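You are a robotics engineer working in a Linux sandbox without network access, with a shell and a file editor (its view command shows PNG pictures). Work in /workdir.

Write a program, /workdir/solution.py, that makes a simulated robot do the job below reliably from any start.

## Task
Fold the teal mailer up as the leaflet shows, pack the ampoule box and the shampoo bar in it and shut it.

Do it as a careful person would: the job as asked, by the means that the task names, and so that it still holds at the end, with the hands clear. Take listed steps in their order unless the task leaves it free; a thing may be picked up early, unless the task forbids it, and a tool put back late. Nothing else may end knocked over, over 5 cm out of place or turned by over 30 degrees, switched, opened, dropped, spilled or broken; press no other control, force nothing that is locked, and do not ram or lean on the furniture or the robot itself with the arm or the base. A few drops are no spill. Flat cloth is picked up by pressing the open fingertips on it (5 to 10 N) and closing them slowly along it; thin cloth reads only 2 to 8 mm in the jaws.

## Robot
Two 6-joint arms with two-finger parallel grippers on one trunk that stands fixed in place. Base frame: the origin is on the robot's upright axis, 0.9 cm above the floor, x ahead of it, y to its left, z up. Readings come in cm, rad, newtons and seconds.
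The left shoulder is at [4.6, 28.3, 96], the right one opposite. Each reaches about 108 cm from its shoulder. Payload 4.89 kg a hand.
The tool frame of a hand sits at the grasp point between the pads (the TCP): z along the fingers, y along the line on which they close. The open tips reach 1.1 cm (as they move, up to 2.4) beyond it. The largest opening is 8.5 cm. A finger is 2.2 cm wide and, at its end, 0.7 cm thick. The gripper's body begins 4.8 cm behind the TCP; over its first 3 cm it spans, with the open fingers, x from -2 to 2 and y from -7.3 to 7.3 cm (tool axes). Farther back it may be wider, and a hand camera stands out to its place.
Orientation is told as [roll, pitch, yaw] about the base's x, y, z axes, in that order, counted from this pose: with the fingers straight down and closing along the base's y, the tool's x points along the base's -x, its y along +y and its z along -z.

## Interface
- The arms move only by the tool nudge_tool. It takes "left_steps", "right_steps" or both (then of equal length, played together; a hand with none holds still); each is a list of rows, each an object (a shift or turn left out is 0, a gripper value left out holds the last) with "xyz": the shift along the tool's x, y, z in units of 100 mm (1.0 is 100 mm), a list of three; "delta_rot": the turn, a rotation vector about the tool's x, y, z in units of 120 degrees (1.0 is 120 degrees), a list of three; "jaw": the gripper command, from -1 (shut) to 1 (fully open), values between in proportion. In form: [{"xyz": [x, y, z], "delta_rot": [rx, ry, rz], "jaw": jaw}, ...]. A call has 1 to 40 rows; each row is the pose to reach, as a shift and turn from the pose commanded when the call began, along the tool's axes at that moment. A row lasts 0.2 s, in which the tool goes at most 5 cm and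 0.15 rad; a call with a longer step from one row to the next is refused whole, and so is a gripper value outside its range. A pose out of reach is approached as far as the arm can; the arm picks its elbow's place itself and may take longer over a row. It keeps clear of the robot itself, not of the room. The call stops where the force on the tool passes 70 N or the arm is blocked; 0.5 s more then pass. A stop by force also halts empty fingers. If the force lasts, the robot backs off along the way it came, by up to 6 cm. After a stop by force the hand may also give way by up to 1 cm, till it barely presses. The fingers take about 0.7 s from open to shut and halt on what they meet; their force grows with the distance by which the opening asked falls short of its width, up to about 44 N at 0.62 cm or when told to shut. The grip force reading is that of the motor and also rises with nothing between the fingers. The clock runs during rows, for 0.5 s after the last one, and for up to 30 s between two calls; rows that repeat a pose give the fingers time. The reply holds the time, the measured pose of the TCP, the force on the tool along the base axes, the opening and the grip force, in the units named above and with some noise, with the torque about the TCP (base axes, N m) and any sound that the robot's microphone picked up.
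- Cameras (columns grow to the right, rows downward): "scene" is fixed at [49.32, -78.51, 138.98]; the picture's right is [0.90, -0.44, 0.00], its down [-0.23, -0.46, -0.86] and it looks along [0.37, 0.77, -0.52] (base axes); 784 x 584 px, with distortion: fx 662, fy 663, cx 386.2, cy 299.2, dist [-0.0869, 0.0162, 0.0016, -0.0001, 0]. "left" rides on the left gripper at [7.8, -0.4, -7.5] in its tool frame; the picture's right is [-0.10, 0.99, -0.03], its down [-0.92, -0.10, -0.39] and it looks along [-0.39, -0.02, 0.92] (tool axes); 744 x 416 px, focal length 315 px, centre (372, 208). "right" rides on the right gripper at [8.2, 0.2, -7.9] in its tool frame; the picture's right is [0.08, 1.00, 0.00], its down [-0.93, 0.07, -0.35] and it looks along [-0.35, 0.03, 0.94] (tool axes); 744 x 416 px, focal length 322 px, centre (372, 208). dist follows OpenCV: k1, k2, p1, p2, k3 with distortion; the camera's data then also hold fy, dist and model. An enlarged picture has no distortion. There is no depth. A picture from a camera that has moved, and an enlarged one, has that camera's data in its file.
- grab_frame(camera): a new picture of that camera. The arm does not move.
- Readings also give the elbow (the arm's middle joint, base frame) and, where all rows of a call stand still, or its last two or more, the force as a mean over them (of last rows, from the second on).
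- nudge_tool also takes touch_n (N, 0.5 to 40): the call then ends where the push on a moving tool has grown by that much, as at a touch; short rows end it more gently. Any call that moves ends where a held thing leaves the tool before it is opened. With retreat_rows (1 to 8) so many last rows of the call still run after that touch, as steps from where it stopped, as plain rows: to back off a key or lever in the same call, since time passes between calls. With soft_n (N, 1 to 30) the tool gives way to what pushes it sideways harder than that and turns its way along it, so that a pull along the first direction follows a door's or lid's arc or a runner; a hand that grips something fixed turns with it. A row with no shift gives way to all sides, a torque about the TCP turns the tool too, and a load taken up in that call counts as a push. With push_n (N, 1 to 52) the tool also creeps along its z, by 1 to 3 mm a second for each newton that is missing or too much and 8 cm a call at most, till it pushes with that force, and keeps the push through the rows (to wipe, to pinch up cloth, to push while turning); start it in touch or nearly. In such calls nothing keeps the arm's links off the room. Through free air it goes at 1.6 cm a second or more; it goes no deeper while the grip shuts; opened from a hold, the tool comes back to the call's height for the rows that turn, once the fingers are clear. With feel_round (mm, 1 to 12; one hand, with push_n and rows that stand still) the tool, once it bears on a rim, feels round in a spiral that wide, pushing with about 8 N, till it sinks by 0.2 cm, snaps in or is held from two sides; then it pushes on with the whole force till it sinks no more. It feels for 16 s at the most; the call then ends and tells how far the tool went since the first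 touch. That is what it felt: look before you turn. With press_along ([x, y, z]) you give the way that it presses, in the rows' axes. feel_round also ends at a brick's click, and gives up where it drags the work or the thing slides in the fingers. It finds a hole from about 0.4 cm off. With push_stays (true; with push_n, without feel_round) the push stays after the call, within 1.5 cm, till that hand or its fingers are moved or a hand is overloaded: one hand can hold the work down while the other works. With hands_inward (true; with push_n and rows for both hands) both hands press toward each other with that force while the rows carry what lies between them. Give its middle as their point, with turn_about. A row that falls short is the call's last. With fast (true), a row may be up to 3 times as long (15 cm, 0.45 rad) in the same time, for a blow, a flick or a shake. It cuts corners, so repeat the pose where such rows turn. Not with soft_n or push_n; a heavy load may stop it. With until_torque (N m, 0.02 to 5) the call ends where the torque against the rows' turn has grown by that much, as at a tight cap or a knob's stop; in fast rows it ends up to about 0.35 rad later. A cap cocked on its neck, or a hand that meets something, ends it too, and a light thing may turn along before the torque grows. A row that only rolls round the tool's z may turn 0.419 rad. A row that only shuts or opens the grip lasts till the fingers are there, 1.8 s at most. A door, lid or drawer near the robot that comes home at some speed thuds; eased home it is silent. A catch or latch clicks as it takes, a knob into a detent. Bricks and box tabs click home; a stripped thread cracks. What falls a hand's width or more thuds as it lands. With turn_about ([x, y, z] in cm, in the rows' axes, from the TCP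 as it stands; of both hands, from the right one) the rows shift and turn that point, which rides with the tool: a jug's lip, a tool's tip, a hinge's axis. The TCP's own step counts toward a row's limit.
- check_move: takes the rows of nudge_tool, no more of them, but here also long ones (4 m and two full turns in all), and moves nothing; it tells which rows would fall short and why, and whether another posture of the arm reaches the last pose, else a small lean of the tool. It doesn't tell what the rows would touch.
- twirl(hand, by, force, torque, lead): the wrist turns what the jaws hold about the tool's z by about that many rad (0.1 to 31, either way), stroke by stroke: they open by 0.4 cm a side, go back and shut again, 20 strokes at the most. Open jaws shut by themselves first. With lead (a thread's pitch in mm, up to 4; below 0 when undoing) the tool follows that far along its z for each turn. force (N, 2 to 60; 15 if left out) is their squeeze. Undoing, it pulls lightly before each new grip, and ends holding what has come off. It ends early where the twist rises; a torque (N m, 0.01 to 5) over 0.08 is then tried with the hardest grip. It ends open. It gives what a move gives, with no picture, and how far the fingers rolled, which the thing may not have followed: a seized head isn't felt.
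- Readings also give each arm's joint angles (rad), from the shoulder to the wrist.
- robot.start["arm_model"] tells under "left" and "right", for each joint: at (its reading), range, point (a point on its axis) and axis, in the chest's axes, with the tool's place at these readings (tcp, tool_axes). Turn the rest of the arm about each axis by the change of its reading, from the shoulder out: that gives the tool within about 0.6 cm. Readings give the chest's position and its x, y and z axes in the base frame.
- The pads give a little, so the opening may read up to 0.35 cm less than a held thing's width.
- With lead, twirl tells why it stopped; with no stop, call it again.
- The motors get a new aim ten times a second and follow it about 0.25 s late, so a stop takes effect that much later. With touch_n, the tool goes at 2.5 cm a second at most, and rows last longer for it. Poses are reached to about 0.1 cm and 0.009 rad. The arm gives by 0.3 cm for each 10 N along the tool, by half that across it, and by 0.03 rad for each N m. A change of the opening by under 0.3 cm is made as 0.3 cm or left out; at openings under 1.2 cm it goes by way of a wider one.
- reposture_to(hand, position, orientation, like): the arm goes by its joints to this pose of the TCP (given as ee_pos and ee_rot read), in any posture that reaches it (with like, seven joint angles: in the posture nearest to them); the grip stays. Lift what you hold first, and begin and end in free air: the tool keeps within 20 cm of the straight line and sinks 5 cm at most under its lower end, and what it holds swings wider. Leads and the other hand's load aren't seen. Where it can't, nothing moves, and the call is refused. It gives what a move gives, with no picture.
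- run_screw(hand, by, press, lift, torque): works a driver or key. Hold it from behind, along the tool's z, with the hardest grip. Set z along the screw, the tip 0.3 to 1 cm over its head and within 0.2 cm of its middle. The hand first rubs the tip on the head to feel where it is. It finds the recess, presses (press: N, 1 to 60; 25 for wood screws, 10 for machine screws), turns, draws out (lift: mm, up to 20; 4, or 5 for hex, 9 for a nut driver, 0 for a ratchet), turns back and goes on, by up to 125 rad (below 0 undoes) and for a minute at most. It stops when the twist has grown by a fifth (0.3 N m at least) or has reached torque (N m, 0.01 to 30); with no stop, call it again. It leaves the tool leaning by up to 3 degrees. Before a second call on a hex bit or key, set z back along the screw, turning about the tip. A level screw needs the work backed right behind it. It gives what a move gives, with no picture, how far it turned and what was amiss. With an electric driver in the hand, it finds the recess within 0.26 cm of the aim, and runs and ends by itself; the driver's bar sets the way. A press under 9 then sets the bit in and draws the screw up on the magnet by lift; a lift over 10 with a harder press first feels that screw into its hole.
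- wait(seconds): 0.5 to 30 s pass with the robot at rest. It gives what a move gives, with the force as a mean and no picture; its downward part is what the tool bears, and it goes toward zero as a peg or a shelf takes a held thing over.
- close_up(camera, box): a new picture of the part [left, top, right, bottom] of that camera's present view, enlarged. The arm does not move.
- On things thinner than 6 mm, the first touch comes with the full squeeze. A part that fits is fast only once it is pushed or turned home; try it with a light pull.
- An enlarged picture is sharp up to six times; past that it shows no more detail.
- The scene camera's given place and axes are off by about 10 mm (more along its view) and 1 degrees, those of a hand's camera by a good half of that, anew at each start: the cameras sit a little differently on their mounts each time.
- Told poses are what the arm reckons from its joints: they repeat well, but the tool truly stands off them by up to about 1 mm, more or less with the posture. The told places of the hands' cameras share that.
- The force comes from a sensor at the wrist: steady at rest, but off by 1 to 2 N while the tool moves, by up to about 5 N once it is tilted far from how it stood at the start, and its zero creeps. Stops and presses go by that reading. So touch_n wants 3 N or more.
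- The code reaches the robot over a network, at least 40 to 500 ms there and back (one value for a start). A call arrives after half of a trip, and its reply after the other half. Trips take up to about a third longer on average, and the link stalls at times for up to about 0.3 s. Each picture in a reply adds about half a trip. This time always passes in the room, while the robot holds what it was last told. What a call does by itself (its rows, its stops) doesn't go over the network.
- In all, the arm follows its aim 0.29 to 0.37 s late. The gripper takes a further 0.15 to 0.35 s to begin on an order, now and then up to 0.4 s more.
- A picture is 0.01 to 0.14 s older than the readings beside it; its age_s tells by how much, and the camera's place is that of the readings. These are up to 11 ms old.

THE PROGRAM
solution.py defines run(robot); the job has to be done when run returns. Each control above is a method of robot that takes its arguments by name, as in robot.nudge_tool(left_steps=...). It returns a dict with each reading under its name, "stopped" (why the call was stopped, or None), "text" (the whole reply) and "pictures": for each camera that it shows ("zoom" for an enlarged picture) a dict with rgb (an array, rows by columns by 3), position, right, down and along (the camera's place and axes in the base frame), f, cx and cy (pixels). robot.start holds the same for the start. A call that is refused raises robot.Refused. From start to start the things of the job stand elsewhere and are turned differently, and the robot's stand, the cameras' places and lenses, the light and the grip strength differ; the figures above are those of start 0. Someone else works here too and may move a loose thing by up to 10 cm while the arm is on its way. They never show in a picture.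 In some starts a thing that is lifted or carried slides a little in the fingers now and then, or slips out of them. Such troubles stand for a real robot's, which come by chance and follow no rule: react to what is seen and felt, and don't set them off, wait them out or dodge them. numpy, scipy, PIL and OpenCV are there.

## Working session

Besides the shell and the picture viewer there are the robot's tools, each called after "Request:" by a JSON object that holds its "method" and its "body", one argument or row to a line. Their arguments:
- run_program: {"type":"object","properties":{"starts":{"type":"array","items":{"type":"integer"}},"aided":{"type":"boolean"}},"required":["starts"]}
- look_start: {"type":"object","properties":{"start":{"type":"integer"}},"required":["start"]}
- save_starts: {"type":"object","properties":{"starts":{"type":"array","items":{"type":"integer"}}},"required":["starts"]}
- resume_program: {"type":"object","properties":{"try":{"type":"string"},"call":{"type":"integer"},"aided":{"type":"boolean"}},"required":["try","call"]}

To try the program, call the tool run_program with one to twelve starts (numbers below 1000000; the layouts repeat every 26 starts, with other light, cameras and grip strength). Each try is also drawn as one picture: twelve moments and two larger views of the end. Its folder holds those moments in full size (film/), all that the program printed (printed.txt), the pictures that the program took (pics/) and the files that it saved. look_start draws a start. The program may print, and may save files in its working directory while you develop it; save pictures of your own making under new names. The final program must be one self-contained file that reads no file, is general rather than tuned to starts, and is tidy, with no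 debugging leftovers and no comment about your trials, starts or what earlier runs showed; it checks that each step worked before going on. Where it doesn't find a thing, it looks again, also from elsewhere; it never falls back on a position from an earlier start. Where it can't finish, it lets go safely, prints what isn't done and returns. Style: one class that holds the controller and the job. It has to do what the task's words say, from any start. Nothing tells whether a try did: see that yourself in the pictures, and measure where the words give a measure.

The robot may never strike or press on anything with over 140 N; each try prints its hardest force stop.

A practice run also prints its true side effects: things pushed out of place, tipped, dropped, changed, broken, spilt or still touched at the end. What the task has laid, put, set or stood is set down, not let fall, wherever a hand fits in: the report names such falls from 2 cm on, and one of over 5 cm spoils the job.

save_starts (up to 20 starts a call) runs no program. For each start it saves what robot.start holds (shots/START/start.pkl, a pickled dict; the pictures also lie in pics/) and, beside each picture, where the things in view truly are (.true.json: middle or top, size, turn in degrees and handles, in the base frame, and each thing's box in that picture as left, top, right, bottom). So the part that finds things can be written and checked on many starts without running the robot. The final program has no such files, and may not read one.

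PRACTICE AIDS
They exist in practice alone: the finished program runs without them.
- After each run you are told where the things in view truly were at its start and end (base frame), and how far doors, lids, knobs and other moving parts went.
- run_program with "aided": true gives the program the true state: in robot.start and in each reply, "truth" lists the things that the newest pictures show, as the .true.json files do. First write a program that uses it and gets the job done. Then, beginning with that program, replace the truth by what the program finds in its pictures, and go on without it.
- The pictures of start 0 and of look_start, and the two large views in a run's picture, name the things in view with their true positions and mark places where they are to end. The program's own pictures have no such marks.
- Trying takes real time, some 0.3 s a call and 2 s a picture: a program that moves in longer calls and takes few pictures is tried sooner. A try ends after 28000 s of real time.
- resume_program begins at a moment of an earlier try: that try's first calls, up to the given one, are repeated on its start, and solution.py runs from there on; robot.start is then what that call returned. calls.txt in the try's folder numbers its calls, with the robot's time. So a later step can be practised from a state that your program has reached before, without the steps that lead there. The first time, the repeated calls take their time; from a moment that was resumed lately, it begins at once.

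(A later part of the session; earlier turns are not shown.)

Request:
{"method": "run_program", "body": {
  "starts": [26,32,33,36,37,51,30,31],
  "aided": true
}}

```text
start 26: the program ran to its end; ended at 962 s after 549 calls; force stops 0; side effects: none; picture: runs/046_start26/film.png
truly, at the start (base frame, cm): teal mailer middle [76.7, 16.2, 77.2], turned -122.0 degrees; ampoule box middle [87.4, -25.4, 78.8], turned 159.0 degrees; teal mailer inside top [77.0, 16.0, 77.4], turned -122.0 degrees; shampoo bar middle [72.1, -16.8, 78.9], turned -117.0 degrees; teal mailer front wall middle [69.2, 20.8, 77.2], turned to 0.0 degrees (shut 90.0, open 0.0); teal mailer right front ear middle [63.1, 10.8, 77.2], turned to -0.0 degrees (shut 90.0, open 0.0); teal mailer right inner wall middle [65.7, -1.6, 77.2], turned to 0.0 degrees (shut 90.0, open 0.0); teal mailer left front ear middle [75.5, 30.8, 77.2], turned to -0.0 degrees (shut 90.0, open 0.0); teal mailer right wall top middle [67.7, 1.7, 77.2], turned to -0.0 degrees (shut 90.0, open 0.0); kit board middle [80.2, -20.0, 77.5], turned -96.0 degrees; teal mailer right outer wall middle [69.7, 4.9, 77.2], turned to -0.0 degrees (shut 90.0, open 0.0)
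truly, at the end (base frame, cm): teal mailer middle [73.7, 18.7, 77.2], turned -96.0 degrees; ampoule box middle [73.7, 18.9, 78.4], turned -97.0 degrees; teal mailer inside top [74.1, 18.7, 77.4], turned -96.0 degrees; shampoo bar middle [73.9, 18.8, 80.4], turned 84.0 degrees; teal mailer left wall top middle [74.6, 28.1, 84.3], turned to 93.6 degrees (shut 90.0, open 0.0); teal mailer right wall top middle [72.8, 9.3, 84.3], turned to 92.7 degrees (shut 90.0, open 0.0); teal mailer left outer wall middle [74.6, 28.4, 80.8], turned to 89.6 degrees (shut 90.0, open 0.0); teal mailer left front ear middle [71.6, 28.4, 80.7], turned to 89.5 degrees (shut 90.0, open 0.0); teal mailer right outer wall middle [72.7, 9.0, 80.8], turned to 89.6 degrees (shut 90.0, open 0.0); teal mailer left inner wall middle [74.5, 27.7, 80.8], turned to 85.8 degrees (shut 90.0, open 0.0); teal mailer left lid wing middle [74.7, 27.1, 81.5], turned to 94.0 degrees (shut 90.0, open 0.0); teal mailer right inner wall middle [72.8, 9.7, 80.8], turned to 86.7 degrees (shut 90.0, open 0.0); teal mailer right lid wing middle [73.0, 10.3, 81.5], turned to 93.0 degrees (shut 90.0, open 0.0); kit board middle [80.2, -20.0, 77.5], turned -96.0 degrees; teal mailer lid middle [73.7, 18.7, 84.1], turned to 91.4 degrees (shut 90.0, open 0.0); teal mailer front wall middle [68.3, 19.2, 80.7], turned to 89.3 degrees (shut 90.0, open 0.0)
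truly, parts that move: teal mailer front wall turns from 90 (shut) to 0 (open) degrees: 0 at the start, 0 to 145.6 on the way, 89.3 at the end; teal mailer right front ear turns from 90 (shut) to 0 (open) degrees: -0 at the start, -25.1 to 158.4 on the way, 89.8 at the end; teal mailer right inner wall turns from 90 (shut) to 0 (open) degrees: 0 at the start, 0 to 125.1 on the way, 86.7 at the end; teal mailer left front ear turns from 90 (shut) to 0 (open) degrees: -0 at the start, -25.1 to 153.3 on the way, 89.5 at the end; teal mailer right wall top turns from 90 (shut) to 0 (open) degrees: -0 at the start, -0 to 94.7 on the way, 92.7 at the end; teal mailer right outer wall turns from 90 (shut) to 0 (open) degrees: -0 at the start, -0.1 to 90.5 on the way, 89.6 at the end; teal mailer back wall turns from 90 (shut) to 0 (open) degrees: -0 at the start, -0 to 144.9 on the way, 91.1 at the end; teal mailer right back ear turns from 90 (shut) to 0 (open) degrees: 0 at the start, -8 to 157.4 on the way, 89.5 at the end
Trying to fold the lid's right wing: the right hand has no free way to [84.  3. 95.]
The mailer is folded, packed and shut.

start 32: the program ran to its end; ended at 979 s after 516 calls; force stops 1, the hardest at 84 N; side effects: none; picture: runs/046_start32/film.png
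truly, at the start (base frame, cm): teal mailer middle [71.8, 8.6, 77.7], turned -65.0 degrees; ampoule box middle [86.5, -23.4, 79.4], turned -19.0 degrees; teal mailer inside top [72.2, 8.8, 77.9], turned -65.0 degrees; shampoo bar middle [71.8, -24.4, 79.4], turned -31.0 degrees; teal mailer left wall top middle [64.8, 23.6, 77.7], turned to 0.0 degrees (shut 90.0, open 0.0); teal mailer left inner wall middle [63.0, 27.2, 77.7], turned to 0.0 degrees (shut 90.0, open 0.0); teal mailer left outer wall middle [66.5, 19.9, 77.7], turned to -0.0 degrees (shut 90.0, open 0.0); teal mailer left front ear middle [58.8, 14.5, 77.7], turned to -0.0 degrees (shut 90.0, open 0.0); teal mailer left back ear middle [75.6, 22.4, 77.7], turned to 0.0 degrees (shut 90.0, open 0.0); kit board middle [79.8, -29.2, 78.0], turned -99.0 degrees; teal mailer right front ear middle [68.1, -5.1, 77.7], turned to -0.0 degrees (shut 90.0, open 0.0); teal mailer front wall middle [63.4, 4.6, 77.7], turned to 0.0 degrees (shut 90.0, open 0.0); teal mailer back wall middle [80.4, 12.7, 77.7], turned to -0.0 degrees (shut 90.0, open 0.0); teal mailer right inner wall middle [80.6, -9.9, 77.7], turned to 0.0 degrees (shut 90.0, open 0.0); teal mailer left lid wing middle [84.3, 26.0, 77.7], turned to 0.0 degrees (shut 90.0, open 0.0); teal mailer right wall top middle [78.9, -6.3, 77.7], turned to 0.0 degrees (shut 90.0, open 0.0)
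truly, at the end (base frame, cm): teal mailer middle [68.5, 15.2, 77.7], turned -92.0 degrees; ampoule box middle [68.4, 15.1, 78.9], turned 88.0 degrees; teal mailer inside top [68.9, 15.1, 77.9], turned -92.0 degrees; shampoo bar middle [68.4, 15.3, 81.1], turned 87.0 degrees; teal mailer left wall top middle [68.8, 23.5, 85.2], turned to 93.6 degrees (shut 90.0, open 0.0); teal mailer right wall top middle [68.2, 6.8, 85.2], turned to 93.0 degrees (shut 90.0, open 0.0); teal mailer left outer wall middle [68.8, 23.8, 81.5], turned to 89.7 degrees (shut 90.0, open 0.0); teal mailer left front ear middle [65.6, 23.6, 81.3], turned to 89.5 degrees (shut 90.0, open 0.0); teal mailer right outer wall middle [68.2, 6.5, 81.5], turned to 89.7 degrees (shut 90.0, open 0.0); teal mailer left lid wing middle [68.9, 22.6, 82.2], turned to 91.4 degrees (shut 90.0, open 0.0); teal mailer left inner wall middle [68.8, 23.1, 81.5], turned to 85.9 degrees (shut 90.0, open 0.0); teal mailer right lid wing middle [68.4, 7.7, 82.2], turned to 90.9 degrees (shut 90.0, open 0.0); teal mailer right inner wall middle [68.2, 7.2, 81.5], turned to 86.5 degrees (shut 90.0, open 0.0); teal mailer lid middle [68.5, 15.2, 85.0], turned to 91.3 degrees (shut 90.0, open 0.0); teal mailer front wall middle [62.8, 15.4, 81.4], turned to 89.3 degrees (shut 90.0, open 0.0); teal mailer back wall middle [74.1, 14.9, 81.5], turned to 91.0 degrees (shut 90.0, open 0.0)
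truly, parts that move: teal mailer left wall top turns from 90 (shut) to 0 (open) degrees: 0 at the start, -1.6 to 94.8 on the way, 93.6 at the end; teal mailer left inner wall turns from 90 (shut) to 0 (open) degrees: 0 at the start, 0 to 137.3 on the way, 85.9 at the end; teal mailer left outer wall turns from 90 (shut) to 0 (open) degrees: -0 at the start, -0.1 to 90.4 on the way, 89.7 at the end; teal mailer left front ear turns from 90 (shut) to 0 (open) degrees: -0 at the start, -25.8 to 156.4 on the way, 89.5 at the end; teal mailer left back ear turns from 90 (shut) to 0 (open) degrees: 0 at the start, -17.9 to 158.3 on the way, 89.5 at the end; teal mailer right front ear turns from 90 (shut) to 0 (open) degrees: -0 at the start, -26 to 155.8 on the way, 89.5 at the end; teal mailer front wall turns from 90 (shut) to 0 (open) degrees: 0 at the start, 0 to 146 on the way, 89.3 at the end; teal mailer back wall turns from 90 (shut) to 0 (open) degrees: -0 at the start, -0.1 to 144.2 on the way, 91 at the end
The mailer is folded, packed and shut.

start 33: the program ran to its end; ended at 1281 s after 685 calls; force stops 1, the hardest at 89 N; side effects: none; picture: runs/046_start33/film.png
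truly, at the start (base frame, cm): teal mailer middle [79.4, 32.1, 77.6], turned -56.0 degrees; ampoule box middle [96.9, 5.6, 79.3], turned -121.0 degrees; teal mailer inside top [79.8, 32.3, 77.8], turned -56.0 degrees; shampoo bar middle [84.0, 4.8, 79.4], turned 30.0 degrees; teal mailer left inner wall middle [68.1, 49.0, 77.6], turned to 0.0 degrees (shut 90.0, open 0.0); teal mailer left wall top middle [70.2, 45.9, 77.6], turned to 0.0 degrees (shut 90.0, open 0.0); teal mailer left front ear middle [65.9, 36.7, 77.6], turned to -0.0 degrees (shut 90.0, open 0.0); teal mailer left outer wall middle [72.3, 42.7, 77.6], turned to -0.0 degrees (shut 90.0, open 0.0); teal mailer left back ear middle [80.3, 46.4, 77.6], turned to 0.0 degrees (shut 90.0, open 0.0); teal mailer front wall middle [72.1, 27.2, 77.6], turned to 0.0 degrees (shut 90.0, open 0.0); teal mailer left lid wing middle [88.0, 50.8, 77.6], turned to 0.0 degrees (shut 90.0, open 0.0)
truly, at the end (base frame, cm): teal mailer middle [76.9, 23.9, 77.6], turned -80.0 degrees; ampoule box middle [77.1, 24.3, 78.8], turned -79.0 degrees; teal mailer inside top [77.3, 24.0, 77.8], turned -80.0 degrees; shampoo bar middle [77.2, 24.1, 80.9], turned 99.0 degrees; teal mailer left wall top middle [75.3, 32.8, 84.5], turned to 93.7 degrees (shut 90.0, open 0.0); teal mailer right wall top middle [78.5, 15.0, 84.5], turned to 92.7 degrees (shut 90.0, open 0.0); teal mailer left outer wall middle [75.3, 33.1, 81.1], turned to 89.6 degrees (shut 90.0, open 0.0); teal mailer right outer wall middle [78.5, 14.7, 81.1], turned to 89.6 degrees (shut 90.0, open 0.0); teal mailer left front ear middle [72.3, 32.3, 81.0], turned to 89.5 degrees (shut 90.0, open 0.0); kit board middle [88.5, -1.2, 77.9], turned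 -78.0 degrees; teal mailer right front ear middle [75.5, 14.5, 81.0], turned to 89.6 degrees (shut 90.0, open 0.0); teal mailer left inner wall middle [75.4, 32.4, 81.1], turned to 85.7 degrees (shut 90.0, open 0.0); teal mailer left lid wing middle [75.7, 31.8, 81.8], turned to 94.3 degrees (shut 90.0, open 0.0); teal mailer right lid wing middle [78.5, 15.9, 81.8], turned to 91.7 degrees (shut 90.0, open 0.0); teal mailer right inner wall middle [78.4, 15.4, 81.1], turned to 86.7 degrees (shut 90.0, open 0.0); teal mailer lid middle [76.9, 23.9, 84.3], turned to 91.3 degrees (shut 90.0, open 0.0)
truly, parts that move: teal mailer left inner wall turns from 90 (shut) to 0 (open) degrees: 0 at the start, 0 to 115.5 on the way, 85.7 at the end; teal mailer left wall top turns from 90 (shut) to 0 (open) degrees: 0 at the start, 0 to 99 on the way, 93.7 at the end; teal mailer left front ear turns from 90 (shut) to 0 (open) degrees: -0 at the start, -27.6 to 155.6 on the way, 89.5 at the end; teal mailer left outer wall turns from 90 (shut) to 0 (open) degrees: -0 at the start, -0.1 to 90.4 on the way, 89.6 at the end; teal mailer left back ear turns from 90 (shut) to 0 (open) degrees: 0 at the start, -19 to 157.5 on the way, 89.5 at the end; teal mailer front wall turns from 90 (shut) to 0 (open) degrees: 0 at the start, 0 to 146.5 on the way, 89.3 at the end; teal mailer left lid wing turns from 90 (shut) to 0 (open) degrees: 0 at the start, 0 to 162 on the way, 94.3 at the end; teal mailer back wall turns from 90 (shut) to 0 (open) degrees: -0 at the start, -0 to 145.3 on the way, 91.1 at the end
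Trying to pack the ampoule box: the fingers met something on their way down
The mailer is folded, packed and shut.

start 36: the program ran to its end; ended at 1216 s after 620 calls; force stops 0; side effects: none; picture: runs/046_start36/film.png
truly, at the start (base frame, cm): teal mailer middle [77.3, 39.5, 77.5], turned -74.0 degrees; ampoule box middle [96.1, 12.4, 79.1], turned -130.0 degrees; teal mailer inside top [77.7, 39.6, 77.6], turned -74.0 degrees; shampoo bar middle [86.0, 0.4, 79.2], turned 9.0 degrees; teal mailer left front ear middle [65.8, 49.1, 77.5], turned to -0.0 degrees (shut 90.0, open 0.0); teal mailer left outer wall middle [73.7, 52.6, 77.5], turned to -0.0 degrees (shut 90.0, open 0.0); teal mailer front wall middle [69.0, 37.2, 77.5], turned to 0.0 degrees (shut 90.0, open 0.0); teal mailer left wall top middle [72.7, 56.1, 77.5], turned to 0.0 degrees (shut 90.0, open 0.0); teal mailer left inner wall middle [71.8, 59.5, 77.5], turned to 0.0 degrees (shut 90.0, open 0.0); teal mailer left back ear middle [82.2, 53.6, 77.5], turned to 0.0 degrees (shut 90.0, open 0.0); teal mailer right front ear middle [72.4, 25.4, 77.5], turned to -0.0 degrees (shut 90.0, open 0.0); teal mailer back wall middle [85.7, 41.9, 77.5], turned to -0.0 degrees (shut 90.0, open 0.0); teal mailer right outer wall middle [80.9, 26.5, 77.5], turned to -0.0 degrees (shut 90.0, open 0.0); teal mailer left lid wing middle [90.7, 55.2, 77.5], turned to 0.0 degrees (shut 90.0, open 0.0); teal mailer right wall top middle [81.9, 23.0, 77.5], turned to 0.0 degrees (shut 90.0, open 0.0); teal mailer lid middle [93.8, 44.1, 77.5], turned to -0.0 degrees (shut 90.0, open 0.0)
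truly, at the end (base frame, cm): teal mailer middle [80.0, 32.9, 77.5], turned -93.0 degrees; ampoule box middle [80.0, 32.9, 78.6], turned 88.0 degrees; teal mailer inside top [80.4, 32.9, 77.6], turned -93.0 degrees; shampoo bar middle [80.2, 32.9, 80.7], turned -93.0 degrees; teal mailer left wall top middle [80.4, 42.8, 84.0], turned to 93.7 degrees (shut 90.0, open 0.0); teal mailer right wall top middle [79.5, 23.0, 84.0], turned to 93.5 degrees (shut 90.0, open 0.0); teal mailer left outer wall middle [80.4, 43.1, 80.8], turned to 89.6 degrees (shut 90.0, open 0.0); teal mailer right outer wall middle [79.5, 22.6, 80.8], turned to 89.6 degrees (shut 90.0, open 0.0); teal mailer left front ear middle [77.4, 42.9, 80.7], turned to 89.5 degrees (shut 90.0, open 0.0); teal mailer right front ear middle [76.5, 23.1, 80.7], turned to 89.7 degrees (shut 90.0, open 0.0); teal mailer left inner wall middle [80.4, 42.4, 80.8], turned to 85.7 degrees (shut 90.0, open 0.0); teal mailer left lid wing middle [80.5, 41.8, 81.4], turned to 94.4 degrees (shut 90.0, open 0.0); teal mailer right inner wall middle [79.5, 23.4, 80.8], turned to 85.9 degrees (shut 90.0, open 0.0); teal mailer right lid wing middle [79.7, 24.1, 81.4], turned to 97.1 degrees (shut 90.0, open 0.0); kit board middle [89.4, 7.2, 77.7], turned -79.0 degrees; teal mailer lid middle [80.0, 32.9, 83.8], turned to 91.4 degrees (shut 90.0, open 0.0)
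truly, parts that move: teal mailer left front ear turns from 90 (shut) to 0 (open) degrees: -0 at the start, -24.2 to 155.1 on the way, 89.5 at the end; teal mailer left outer wall turns from 90 (shut) to 0 (open) degrees: -0 at the start, -0.1 to 90.4 on the way, 89.6 at the end; teal mailer front wall turns from 90 (shut) to 0 (open) degrees: 0 at the start, 0 to 145.2 on the way, 89.2 at the end; teal mailer left wall top turns from 90 (shut) to 0 (open) degrees: 0 at the start, 0 to 99 on the way, 93.7 at the end; teal mailer left inner wall turns from 90 (shut) to 0 (open) degrees: 0 at the start, 0 to 105.7 on the way, 85.7 at the end; teal mailer left back ear turns from 90 (shut) to 0 (open) degrees: 0 at the start, -18 to 157.6 on the way, 89.5 at the end; teal mailer right front ear turns from 90 (shut) to 0 (open) degrees: -0 at the start, -24.2 to 157.4 on the way, 89.7 at the end; teal mailer back wall turns from 90 (shut) to 0 (open) degrees: -0 at the start, -0 to 144.7 on the way, 91.1 at the end
The mailer is folded, packed and shut.

start 37: the program ran to its end; ended at 958 s after 506 calls; force stops 0; side effects: none; picture: runs/046_start37/film.png
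truly, at the start (base frame, cm): teal mailer middle [73.1, 8.4, 78.9], turned -75.0 degrees; ampoule box middle [88.5, -35.1, 80.2], turned -61.0 degrees; teal mailer inside top [73.4, 8.5, 79.0], turned -75.0 degrees; shampoo bar middle [77.8, -37.5, 80.7], turned -38.0 degrees; teal mailer left front ear middle [62.0, 17.6, 78.9], turned to -0.0 degrees (shut 90.0, open 0.0); teal mailer front wall middle [65.0, 6.2, 78.9], turned to -0.0 degrees (shut 90.0, open 0.0); teal mailer left outer wall middle [69.7, 20.9, 78.9], turned to -0.0 degrees (shut 90.0, open 0.0); teal mailer left wall top middle [68.8, 24.3, 78.9], turned to 0.0 degrees (shut 90.0, open 0.0); kit board middle [79.4, -29.1, 79.1], turned -57.0 degrees; teal mailer left inner wall middle [67.9, 27.7, 78.9], turned to 0.0 degrees (shut 90.0, open 0.0); rubber stamp middle [91.6, -48.0, 82.6], turned -93.0 degrees; teal mailer left back ear middle [78.0, 21.8, 78.9], turned to 0.0 degrees (shut 90.0, open 0.0); teal mailer right front ear middle [68.1, -5.1, 78.9], turned to -0.0 degrees (shut 90.0, open 0.0); block of goods-in forms middle [87.7, -62.5, 79.2], turned -108.0 degrees; teal mailer back wall middle [81.2, 10.6, 78.9], turned to -0.0 degrees (shut 90.0, open 0.0); teal mailer right outer wall middle [76.4, -4.2, 78.9], turned to -0.0 degrees (shut 90.0, open 0.0)
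truly, at the end (base frame, cm): teal mailer middle [70.9, 8.5, 78.9], turned -88.0 degrees; ampoule box middle [71.1, 8.5, 80.0], turned 92.0 degrees; shampoo bar middle [77.8, -37.3, 80.7], turned -38.0 degrees; teal mailer left wall top middle [70.6, 18.0, 85.3], turned to 93.7 degrees (shut 90.0, open 0.0); teal mailer right wall top middle [71.3, -0.9, 85.3], turned to 92.7 degrees (shut 90.0, open 0.0); teal mailer right lid wing middle [77.1, 0.3, 90.7], turned to 94.4 degrees (shut 90.0, open 0.0); teal mailer left lid wing middle [76.4, 17.1, 90.7], turned to 95.2 degrees (shut 90.0, open 0.0); teal mailer left outer wall middle [70.6, 18.3, 82.1], turned to 89.6 degrees (shut 90.0, open 0.0); teal mailer right outer wall middle [71.3, -1.3, 82.1], turned to 89.6 degrees (shut 90.0, open 0.0); teal mailer left front ear middle [67.7, 17.8, 82.0], turned to 89.5 degrees (shut 90.0, open 0.0); teal mailer right front ear middle [68.4, -1.0, 82.0], turned to 89.5 degrees (shut 90.0, open 0.0); teal mailer left inner wall middle [70.6, 17.6, 82.1], turned to 85.7 degrees (shut 90.0, open 0.0); teal mailer right inner wall middle [71.3, -0.6, 82.1], turned to 86.6 degrees (shut 90.0, open 0.0); teal mailer left back ear middle [73.5, 18.1, 81.9], turned to 89.5 degrees (shut 90.0, open 0.0); kit board middle [79.4, -29.1, 79.1], turned -57.0 degrees; teal mailer tuck flap middle [79.6, 8.8, 96.0], turned to 71.9 degrees (shut 90.0, open 0.0)
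truly, parts that move: teal mailer left front ear turns from 90 (shut) to 0 (open) degrees: -0 at the start, -19.4 to 152.9 on the way, 89.5 at the end; teal mailer front wall turns from 90 (shut) to 0 (open) degrees: -0 at the start, -0 to 143.4 on the way, 89.5 at the end; teal mailer left outer wall turns from 90 (shut) to 0 (open) degrees: -0 at the start, -0.1 to 90.4 on the way, 89.6 at the end; teal mailer left wall top turns from 90 (shut) to 0 (open) degrees: 0 at the start, 0 to 99 on the way, 93.7 at the end; teal mailer left inner wall turns from 90 (shut) to 0 (open) degrees: 0 at the start, 0 to 106.6 on the way, 85.7 at the end; teal mailer left back ear turns from 90 (shut) to 0 (open) degrees: 0 at the start, -18.3 to 155.7 on the way, 89.5 at the end; teal mailer right front ear turns from 90 (shut) to 0 (open) degrees: -0 at the start, -19.4 to 158.2 on the way, 89.5 at the end; teal mailer back wall turns from 90 (shut) to 0 (open) degrees: -0 at the start, -0 to 145 on the way, 90.3 at the end
Trying to pack the shampoo bar: the right hand was stopped on its way
Not done: pack the shampoo bar; shut the lid

start 51: the program ran to its end; ended at 1175 s after 655 calls; force stops 1, the hardest at 85 N; side effects: none; picture: runs/046_start51/film.png
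truly, at the start (base frame, cm): teal mailer middle [77.8, 43.6, 78.9], turned -66.0 degrees; ampoule box middle [93.5, 13.4, 80.6], turned -73.0 degrees; teal mailer inside top [78.2, 43.8, 79.1], turned -66.0 degrees; shampoo bar middle [81.5, 4.3, 80.7], turned 148.0 degrees; teal mailer left front ear middle [64.7, 51.1, 78.9], turned to -0.0 degrees (shut 90.0, open 0.0); teal mailer front wall middle [69.5, 40.0, 78.9], turned to 0.0 degrees (shut 90.0, open 0.0); teal mailer right front ear middle [74.6, 28.9, 78.9], turned to -0.0 degrees (shut 90.0, open 0.0); teal mailer left outer wall middle [72.5, 55.6, 78.9], turned to -0.0 degrees (shut 90.0, open 0.0); teal mailer left wall top middle [71.1, 58.8, 78.9], turned to 0.0 degrees (shut 90.0, open 0.0); teal mailer left inner wall middle [69.7, 62.0, 78.9], turned to 0.0 degrees (shut 90.0, open 0.0); kit board middle [85.0, 9.7, 79.1], turned -60.0 degrees; teal mailer right outer wall middle [83.1, 31.6, 78.9], turned to -0.0 degrees (shut 90.0, open 0.0); teal mailer right wall top middle [84.5, 28.4, 78.9], turned to 0.0 degrees (shut 90.0, open 0.0); teal mailer left back ear middle [81.0, 58.3, 78.9], turned to 0.0 degrees (shut 90.0, open 0.0); teal mailer back wall middle [86.0, 47.2, 78.9], turned to -0.0 degrees (shut 90.0, open 0.0)
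truly, at the end (base frame, cm): teal mailer middle [76.2, 31.5, 78.9], turned -109.0 degrees; ampoule box middle [76.3, 31.6, 80.1], turned 72.0 degrees; teal mailer inside top [76.6, 31.4, 79.1], turned -109.0 degrees; shampoo bar middle [76.3, 31.3, 82.4], turned -109.0 degrees; teal mailer left wall top middle [79.3, 40.6, 85.2], turned to 92.2 degrees (shut 90.0, open 0.0); teal mailer right wall top middle [73.1, 22.4, 85.2], turned to 93.8 degrees (shut 90.0, open 0.0); teal mailer left front ear middle [76.2, 41.7, 82.0], turned to 89.5 degrees (shut 90.0, open 0.0); teal mailer left outer wall middle [79.4, 41.0, 82.1], turned to 89.6 degrees (shut 90.0, open 0.0); teal mailer right outer wall middle [73.0, 22.1, 82.1], turned to 89.6 degrees (shut 90.0, open 0.0); teal mailer right front ear middle [70.0, 23.5, 82.0], turned to 89.5 degrees (shut 90.0, open 0.0); teal mailer left lid wing middle [79.2, 39.8, 82.7], turned to 89.1 degrees (shut 90.0, open 0.0); teal mailer left inner wall middle [79.2, 40.3, 82.1], turned to 87.2 degrees (shut 90.0, open 0.0); teal mailer right lid wing middle [73.5, 23.1, 82.7], turned to 89.0 degrees (shut 90.0, open 0.0); teal mailer right inner wall middle [73.2, 22.8, 82.1], turned to 85.5 degrees (shut 90.0, open 0.0); kit board middle [85.0, 9.7, 79.1], turned -60.0 degrees; teal mailer lid middle [76.2, 31.5, 85.0], turned to 91.1 degrees (shut 90.0, open 0.0)
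truly, parts that move: teal mailer left front ear turns from 90 (shut) to 0 (open) degrees: -0 at the start, -25.4 to 155.6 on the way, 89.5 at the end; teal mailer front wall turns from 90 (shut) to 0 (open) degrees: 0 at the start, 0 to 145.5 on the way, 89.2 at the end; teal mailer right front ear turns from 90 (shut) to 0 (open) degrees: -0 at the start, -25.4 to 158.1 on the way, 89.5 at the end; teal mailer left outer wall turns from 90 (shut) to 0 (open) degrees: -0 at the start, -0.1 to 90.5 on the way, 89.6 at the end; teal mailer left wall top turns from 90 (shut) to 0 (open) degrees: 0 at the start, 0 to 98.8 on the way, 92.2 at the end; teal mailer left inner wall turns from 90 (shut) to 0 (open) degrees: 0 at the start, 0 to 105.4 on the way, 87.2 at the end; teal mailer right outer wall turns from 90 (shut) to 0 (open) degrees: -0 at the start, -0.1 to 90.7 on the way, 89.6 at the end; teal mailer right wall top turns from 90 (shut) to 0 (open) degrees: 0 at the start, 0 to 97.9 on the way, 93.8 at the end
The mailer is folded, packed and shut.

start 30: the program ran to its end; ended at 1186 s after 572 calls; force stops 0; side effects: none; picture: runs/046_start30/film.png
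truly, at the start (base frame, cm): teal mailer middle [74.2, 13.7, 78.0], turned -92.0 degrees; ampoule box middle [93.2, -12.1, 79.6], turned -48.0 degrees; teal mailer inside top [74.6, 13.6, 78.1], turned -92.0 degrees; shampoo bar middle [78.0, -14.4, 79.6], turned -22.0 degrees; teal mailer left front ear middle [66.1, 25.2, 78.0], turned to -0.0 degrees (shut 90.0, open 0.0); teal mailer front wall middle [65.5, 14.0, 78.0], turned to 0.0 degrees (shut 90.0, open 0.0); teal mailer left outer wall middle [74.7, 26.1, 78.0], turned to -0.0 degrees (shut 90.0, open 0.0); teal mailer left wall top middle [74.9, 29.8, 78.0], turned to 0.0 degrees (shut 90.0, open 0.0); teal mailer left inner wall middle [75.1, 33.4, 78.0], turned to 0.0 degrees (shut 90.0, open 0.0); teal mailer right front ear middle [65.1, 2.8, 78.0], turned to -0.0 degrees (shut 90.0, open 0.0); teal mailer left back ear middle [83.3, 24.5, 78.0], turned to 0.0 degrees (shut 90.0, open 0.0); kit board middle [87.0, -16.7, 78.2], turned -65.0 degrees; teal mailer back wall middle [82.9, 13.3, 78.0], turned to -0.0 degrees (shut 90.0, open 0.0); teal mailer right inner wall middle [73.3, -6.1, 78.0], turned to 0.0 degrees (shut 90.0, open 0.0); teal mailer right outer wall middle [73.7, 1.2, 78.0], turned to -0.0 degrees (shut 90.0, open 0.0); rubber stamp middle [99.9, -33.1, 81.7], turned -26.0 degrees
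truly, at the end (base frame, cm): teal mailer middle [71.6, 16.5, 78.0], turned -83.0 degrees; ampoule box middle [71.6, 16.6, 79.1], turned 97.0 degrees; teal mailer inside top [72.0, 16.5, 78.1], turned -83.0 degrees; shampoo bar middle [71.8, 16.6, 81.2], turned 97.0 degrees; teal mailer left wall top middle [70.5, 25.2, 84.6], turned to 93.7 degrees (shut 90.0, open 0.0); teal mailer right wall top middle [72.7, 7.7, 84.6], turned to 93.3 degrees (shut 90.0, open 0.0); teal mailer left outer wall middle [70.5, 25.6, 81.3], turned to 89.6 degrees (shut 90.0, open 0.0); teal mailer right outer wall middle [72.8, 7.4, 81.3], turned to 89.6 degrees (shut 90.0, open 0.0); teal mailer right front ear middle [69.7, 7.4, 81.2], turned to 89.5 degrees (shut 90.0, open 0.0); teal mailer left front ear middle [67.5, 24.9, 81.2], turned to 89.5 degrees (shut 90.0, open 0.0); teal mailer left lid wing middle [70.8, 24.5, 82.0], turned to 89.5 degrees (shut 90.0, open 0.0); teal mailer right lid wing middle [72.8, 8.5, 82.0], turned to 89.5 degrees (shut 90.0, open 0.0); teal mailer left inner wall middle [70.6, 24.9, 81.3], turned to 85.7 degrees (shut 90.0, open 0.0); teal mailer right inner wall middle [72.7, 8.1, 81.3], turned to 86.1 degrees (shut 90.0, open 0.0); kit board middle [87.0, -16.7, 78.2], turned -65.0 degrees; teal mailer lid middle [71.7, 16.5, 84.4], turned to 91.3 degrees (shut 90.0, open 0.0)
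truly, parts that move: teal mailer left front ear turns from 90 (shut) to 0 (open) degrees: -0 at the start, -23 to 155 on the way, 89.5 at the end; teal mailer front wall turns from 90 (shut) to 0 (open) degrees: 0 at the start, 0 to 144.8 on the way, 89.3 at the end; teal mailer left outer wall turns from 90 (shut) to 0 (open) degrees: -0 at the start, -0.1 to 90.4 on the way, 89.6 at the end; teal mailer left wall top turns from 90 (shut) to 0 (open) degrees: 0 at the start, 0 to 98.6 on the way, 93.7 at the end; teal mailer left inner wall turns from 90 (shut) to 0 (open) degrees: 0 at the start, 0 to 113.3 on the way, 85.7 at the end; teal mailer right front ear turns from 90 (shut) to 0 (open) degrees: -0 at the start, -23 to 156.6 on the way, 89.5 at the end; teal mailer left back ear turns from 90 (shut) to 0 (open) degrees: 0 at the start, -17.7 to 157.6 on the way, 89.5 at the end; teal mailer back wall turns from 90 (shut) to 0 (open) degrees: -0 at the start, -0 to 145 on the way, 91.1 at the end
The mailer is folded, packed and shut.

start 31: the program ran to its end; ended at 1280 s after 607 calls; force stops 0; side effects: none; picture: runs/046_start31/film.png
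truly, at the start (base frame, cm): teal mailer middle [70.6, 38.6, 78.7], turned -76.0 degrees; ampoule box middle [92.0, 0.7, 80.3], turned 176.0 degrees; teal mailer inside top [71.1, 38.7, 78.9], turned -76.0 degrees; shampoo bar middle [70.8, 2.2, 80.4], turned -153.0 degrees; teal mailer front wall middle [61.4, 36.3, 78.7], turned to -0.1 degrees (shut 90.0, open 0.0); teal mailer left front ear middle [58.6, 47.8, 78.8], turned to 0.8 degrees (shut 90.0, open 0.0); teal mailer right front ear middle [64.5, 24.8, 78.7], turned to -0.1 degrees (shut 90.0, open 0.0); teal mailer left outer wall middle [67.3, 51.6, 78.7], turned to 0.0 degrees (shut 90.0, open 0.0); teal mailer left wall top middle [66.3, 55.6, 78.7], turned to 0.2 degrees (shut 90.0, open 0.0); teal mailer right outer wall middle [73.9, 25.7, 78.7], turned to -0.1 degrees (shut 90.0, open 0.0); teal mailer left inner wall middle [65.3, 59.4, 78.8], turned to 0.2 degrees (shut 90.0, open 0.0); kit board middle [80.5, 1.8, 78.9], turned -69.0 degrees; teal mailer right wall top middle [74.9, 21.7, 78.7], turned to 0.1 degrees (shut 90.0, open 0.0)
truly, at the end (base frame, cm): teal mailer middle [67.1, 23.3, 78.7], turned -83.0 degrees; ampoule box middle [67.2, 23.1, 79.9], turned -83.0 degrees; teal mailer inside top [67.5, 23.3, 78.9], turned -83.0 degrees; shampoo bar middle [67.2, 23.5, 82.1], turned -83.0 degrees; teal mailer left wall top middle [66.0, 32.5, 86.2], turned to 93.6 degrees (shut 90.0, open 0.0); teal mailer right wall top middle [68.2, 14.0, 86.2], turned to 93.7 degrees (shut 90.0, open 0.0); teal mailer left outer wall middle [66.0, 32.9, 82.5], turned to 89.7 degrees (shut 90.0, open 0.0); teal mailer right outer wall middle [68.2, 13.7, 82.5], turned to 89.7 degrees (shut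 90.0, open 0.0); teal mailer left front ear middle [62.8, 32.2, 82.3], turned to 89.5 degrees (shut 90.0, open 0.0); teal mailer left lid wing middle [66.3, 31.6, 83.1], turned to 92.6 degrees (shut 90.0, open 0.0); teal mailer left inner wall middle [66.0, 32.2, 82.5], turned to 85.8 degrees (shut 90.0, open 0.0); teal mailer right lid wing middle [68.3, 15.0, 83.1], turned to 92.5 degrees (shut 90.0, open 0.0); teal mailer right inner wall middle [68.2, 14.4, 82.5], turned to 85.7 degrees (shut 90.0, open 0.0); kit board middle [80.5, 1.8, 78.9], turned -69.0 degrees; teal mailer lid middle [67.1, 23.3, 85.9], turned to 91.3 degrees (shut 90.0, open 0.0); teal mailer front wall middle [61.3, 22.6, 82.4], turned to 89.3 degrees (shut 90.0, open 0.0)
truly, parts that move: teal mailer front wall turns from 90 (shut) to 0 (open) degrees: -0.1 at the start, -0.1 to 146.1 on the way, 89.3 at the end; teal mailer left front ear turns from 90 (shut) to 0 (open) degrees: 0.8 at the start, -26.4 to 157.2 on the way, 89.5 at the end; teal mailer right front ear turns from 90 (shut) to 0 (open) degrees: -0.1 at the start, -26.4 to 154.1 on the way, 89.6 at the end; teal mailer left outer wall turns from 90 (shut) to 0 (open) degrees: 0 at the start, -0.1 to 90.4 on the way, 89.7 at the end; teal mailer left wall top turns from 90 (shut) to 0 (open) degrees: 0.2 at the start, 0.2 to 99.3 on the way, 93.6 at the end; teal mailer right outer wall turns from 90 (shut) to 0 (open) degrees: -0.1 at the start, -0.1 to 90.5 on the way, 89.7 at the end; teal mailer left inner wall turns from 90 (shut) to 0 (open) degrees: 0.2 at the start, 0.1 to 113.7 on the way, 85.8 at the end; teal mailer right wall top turns from 90 (shut) to 0 (open) degrees: 0.1 at the start, 0 to 97.6 on the way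, 93.7 at the end
The mailer is folded, packed and shut.
```

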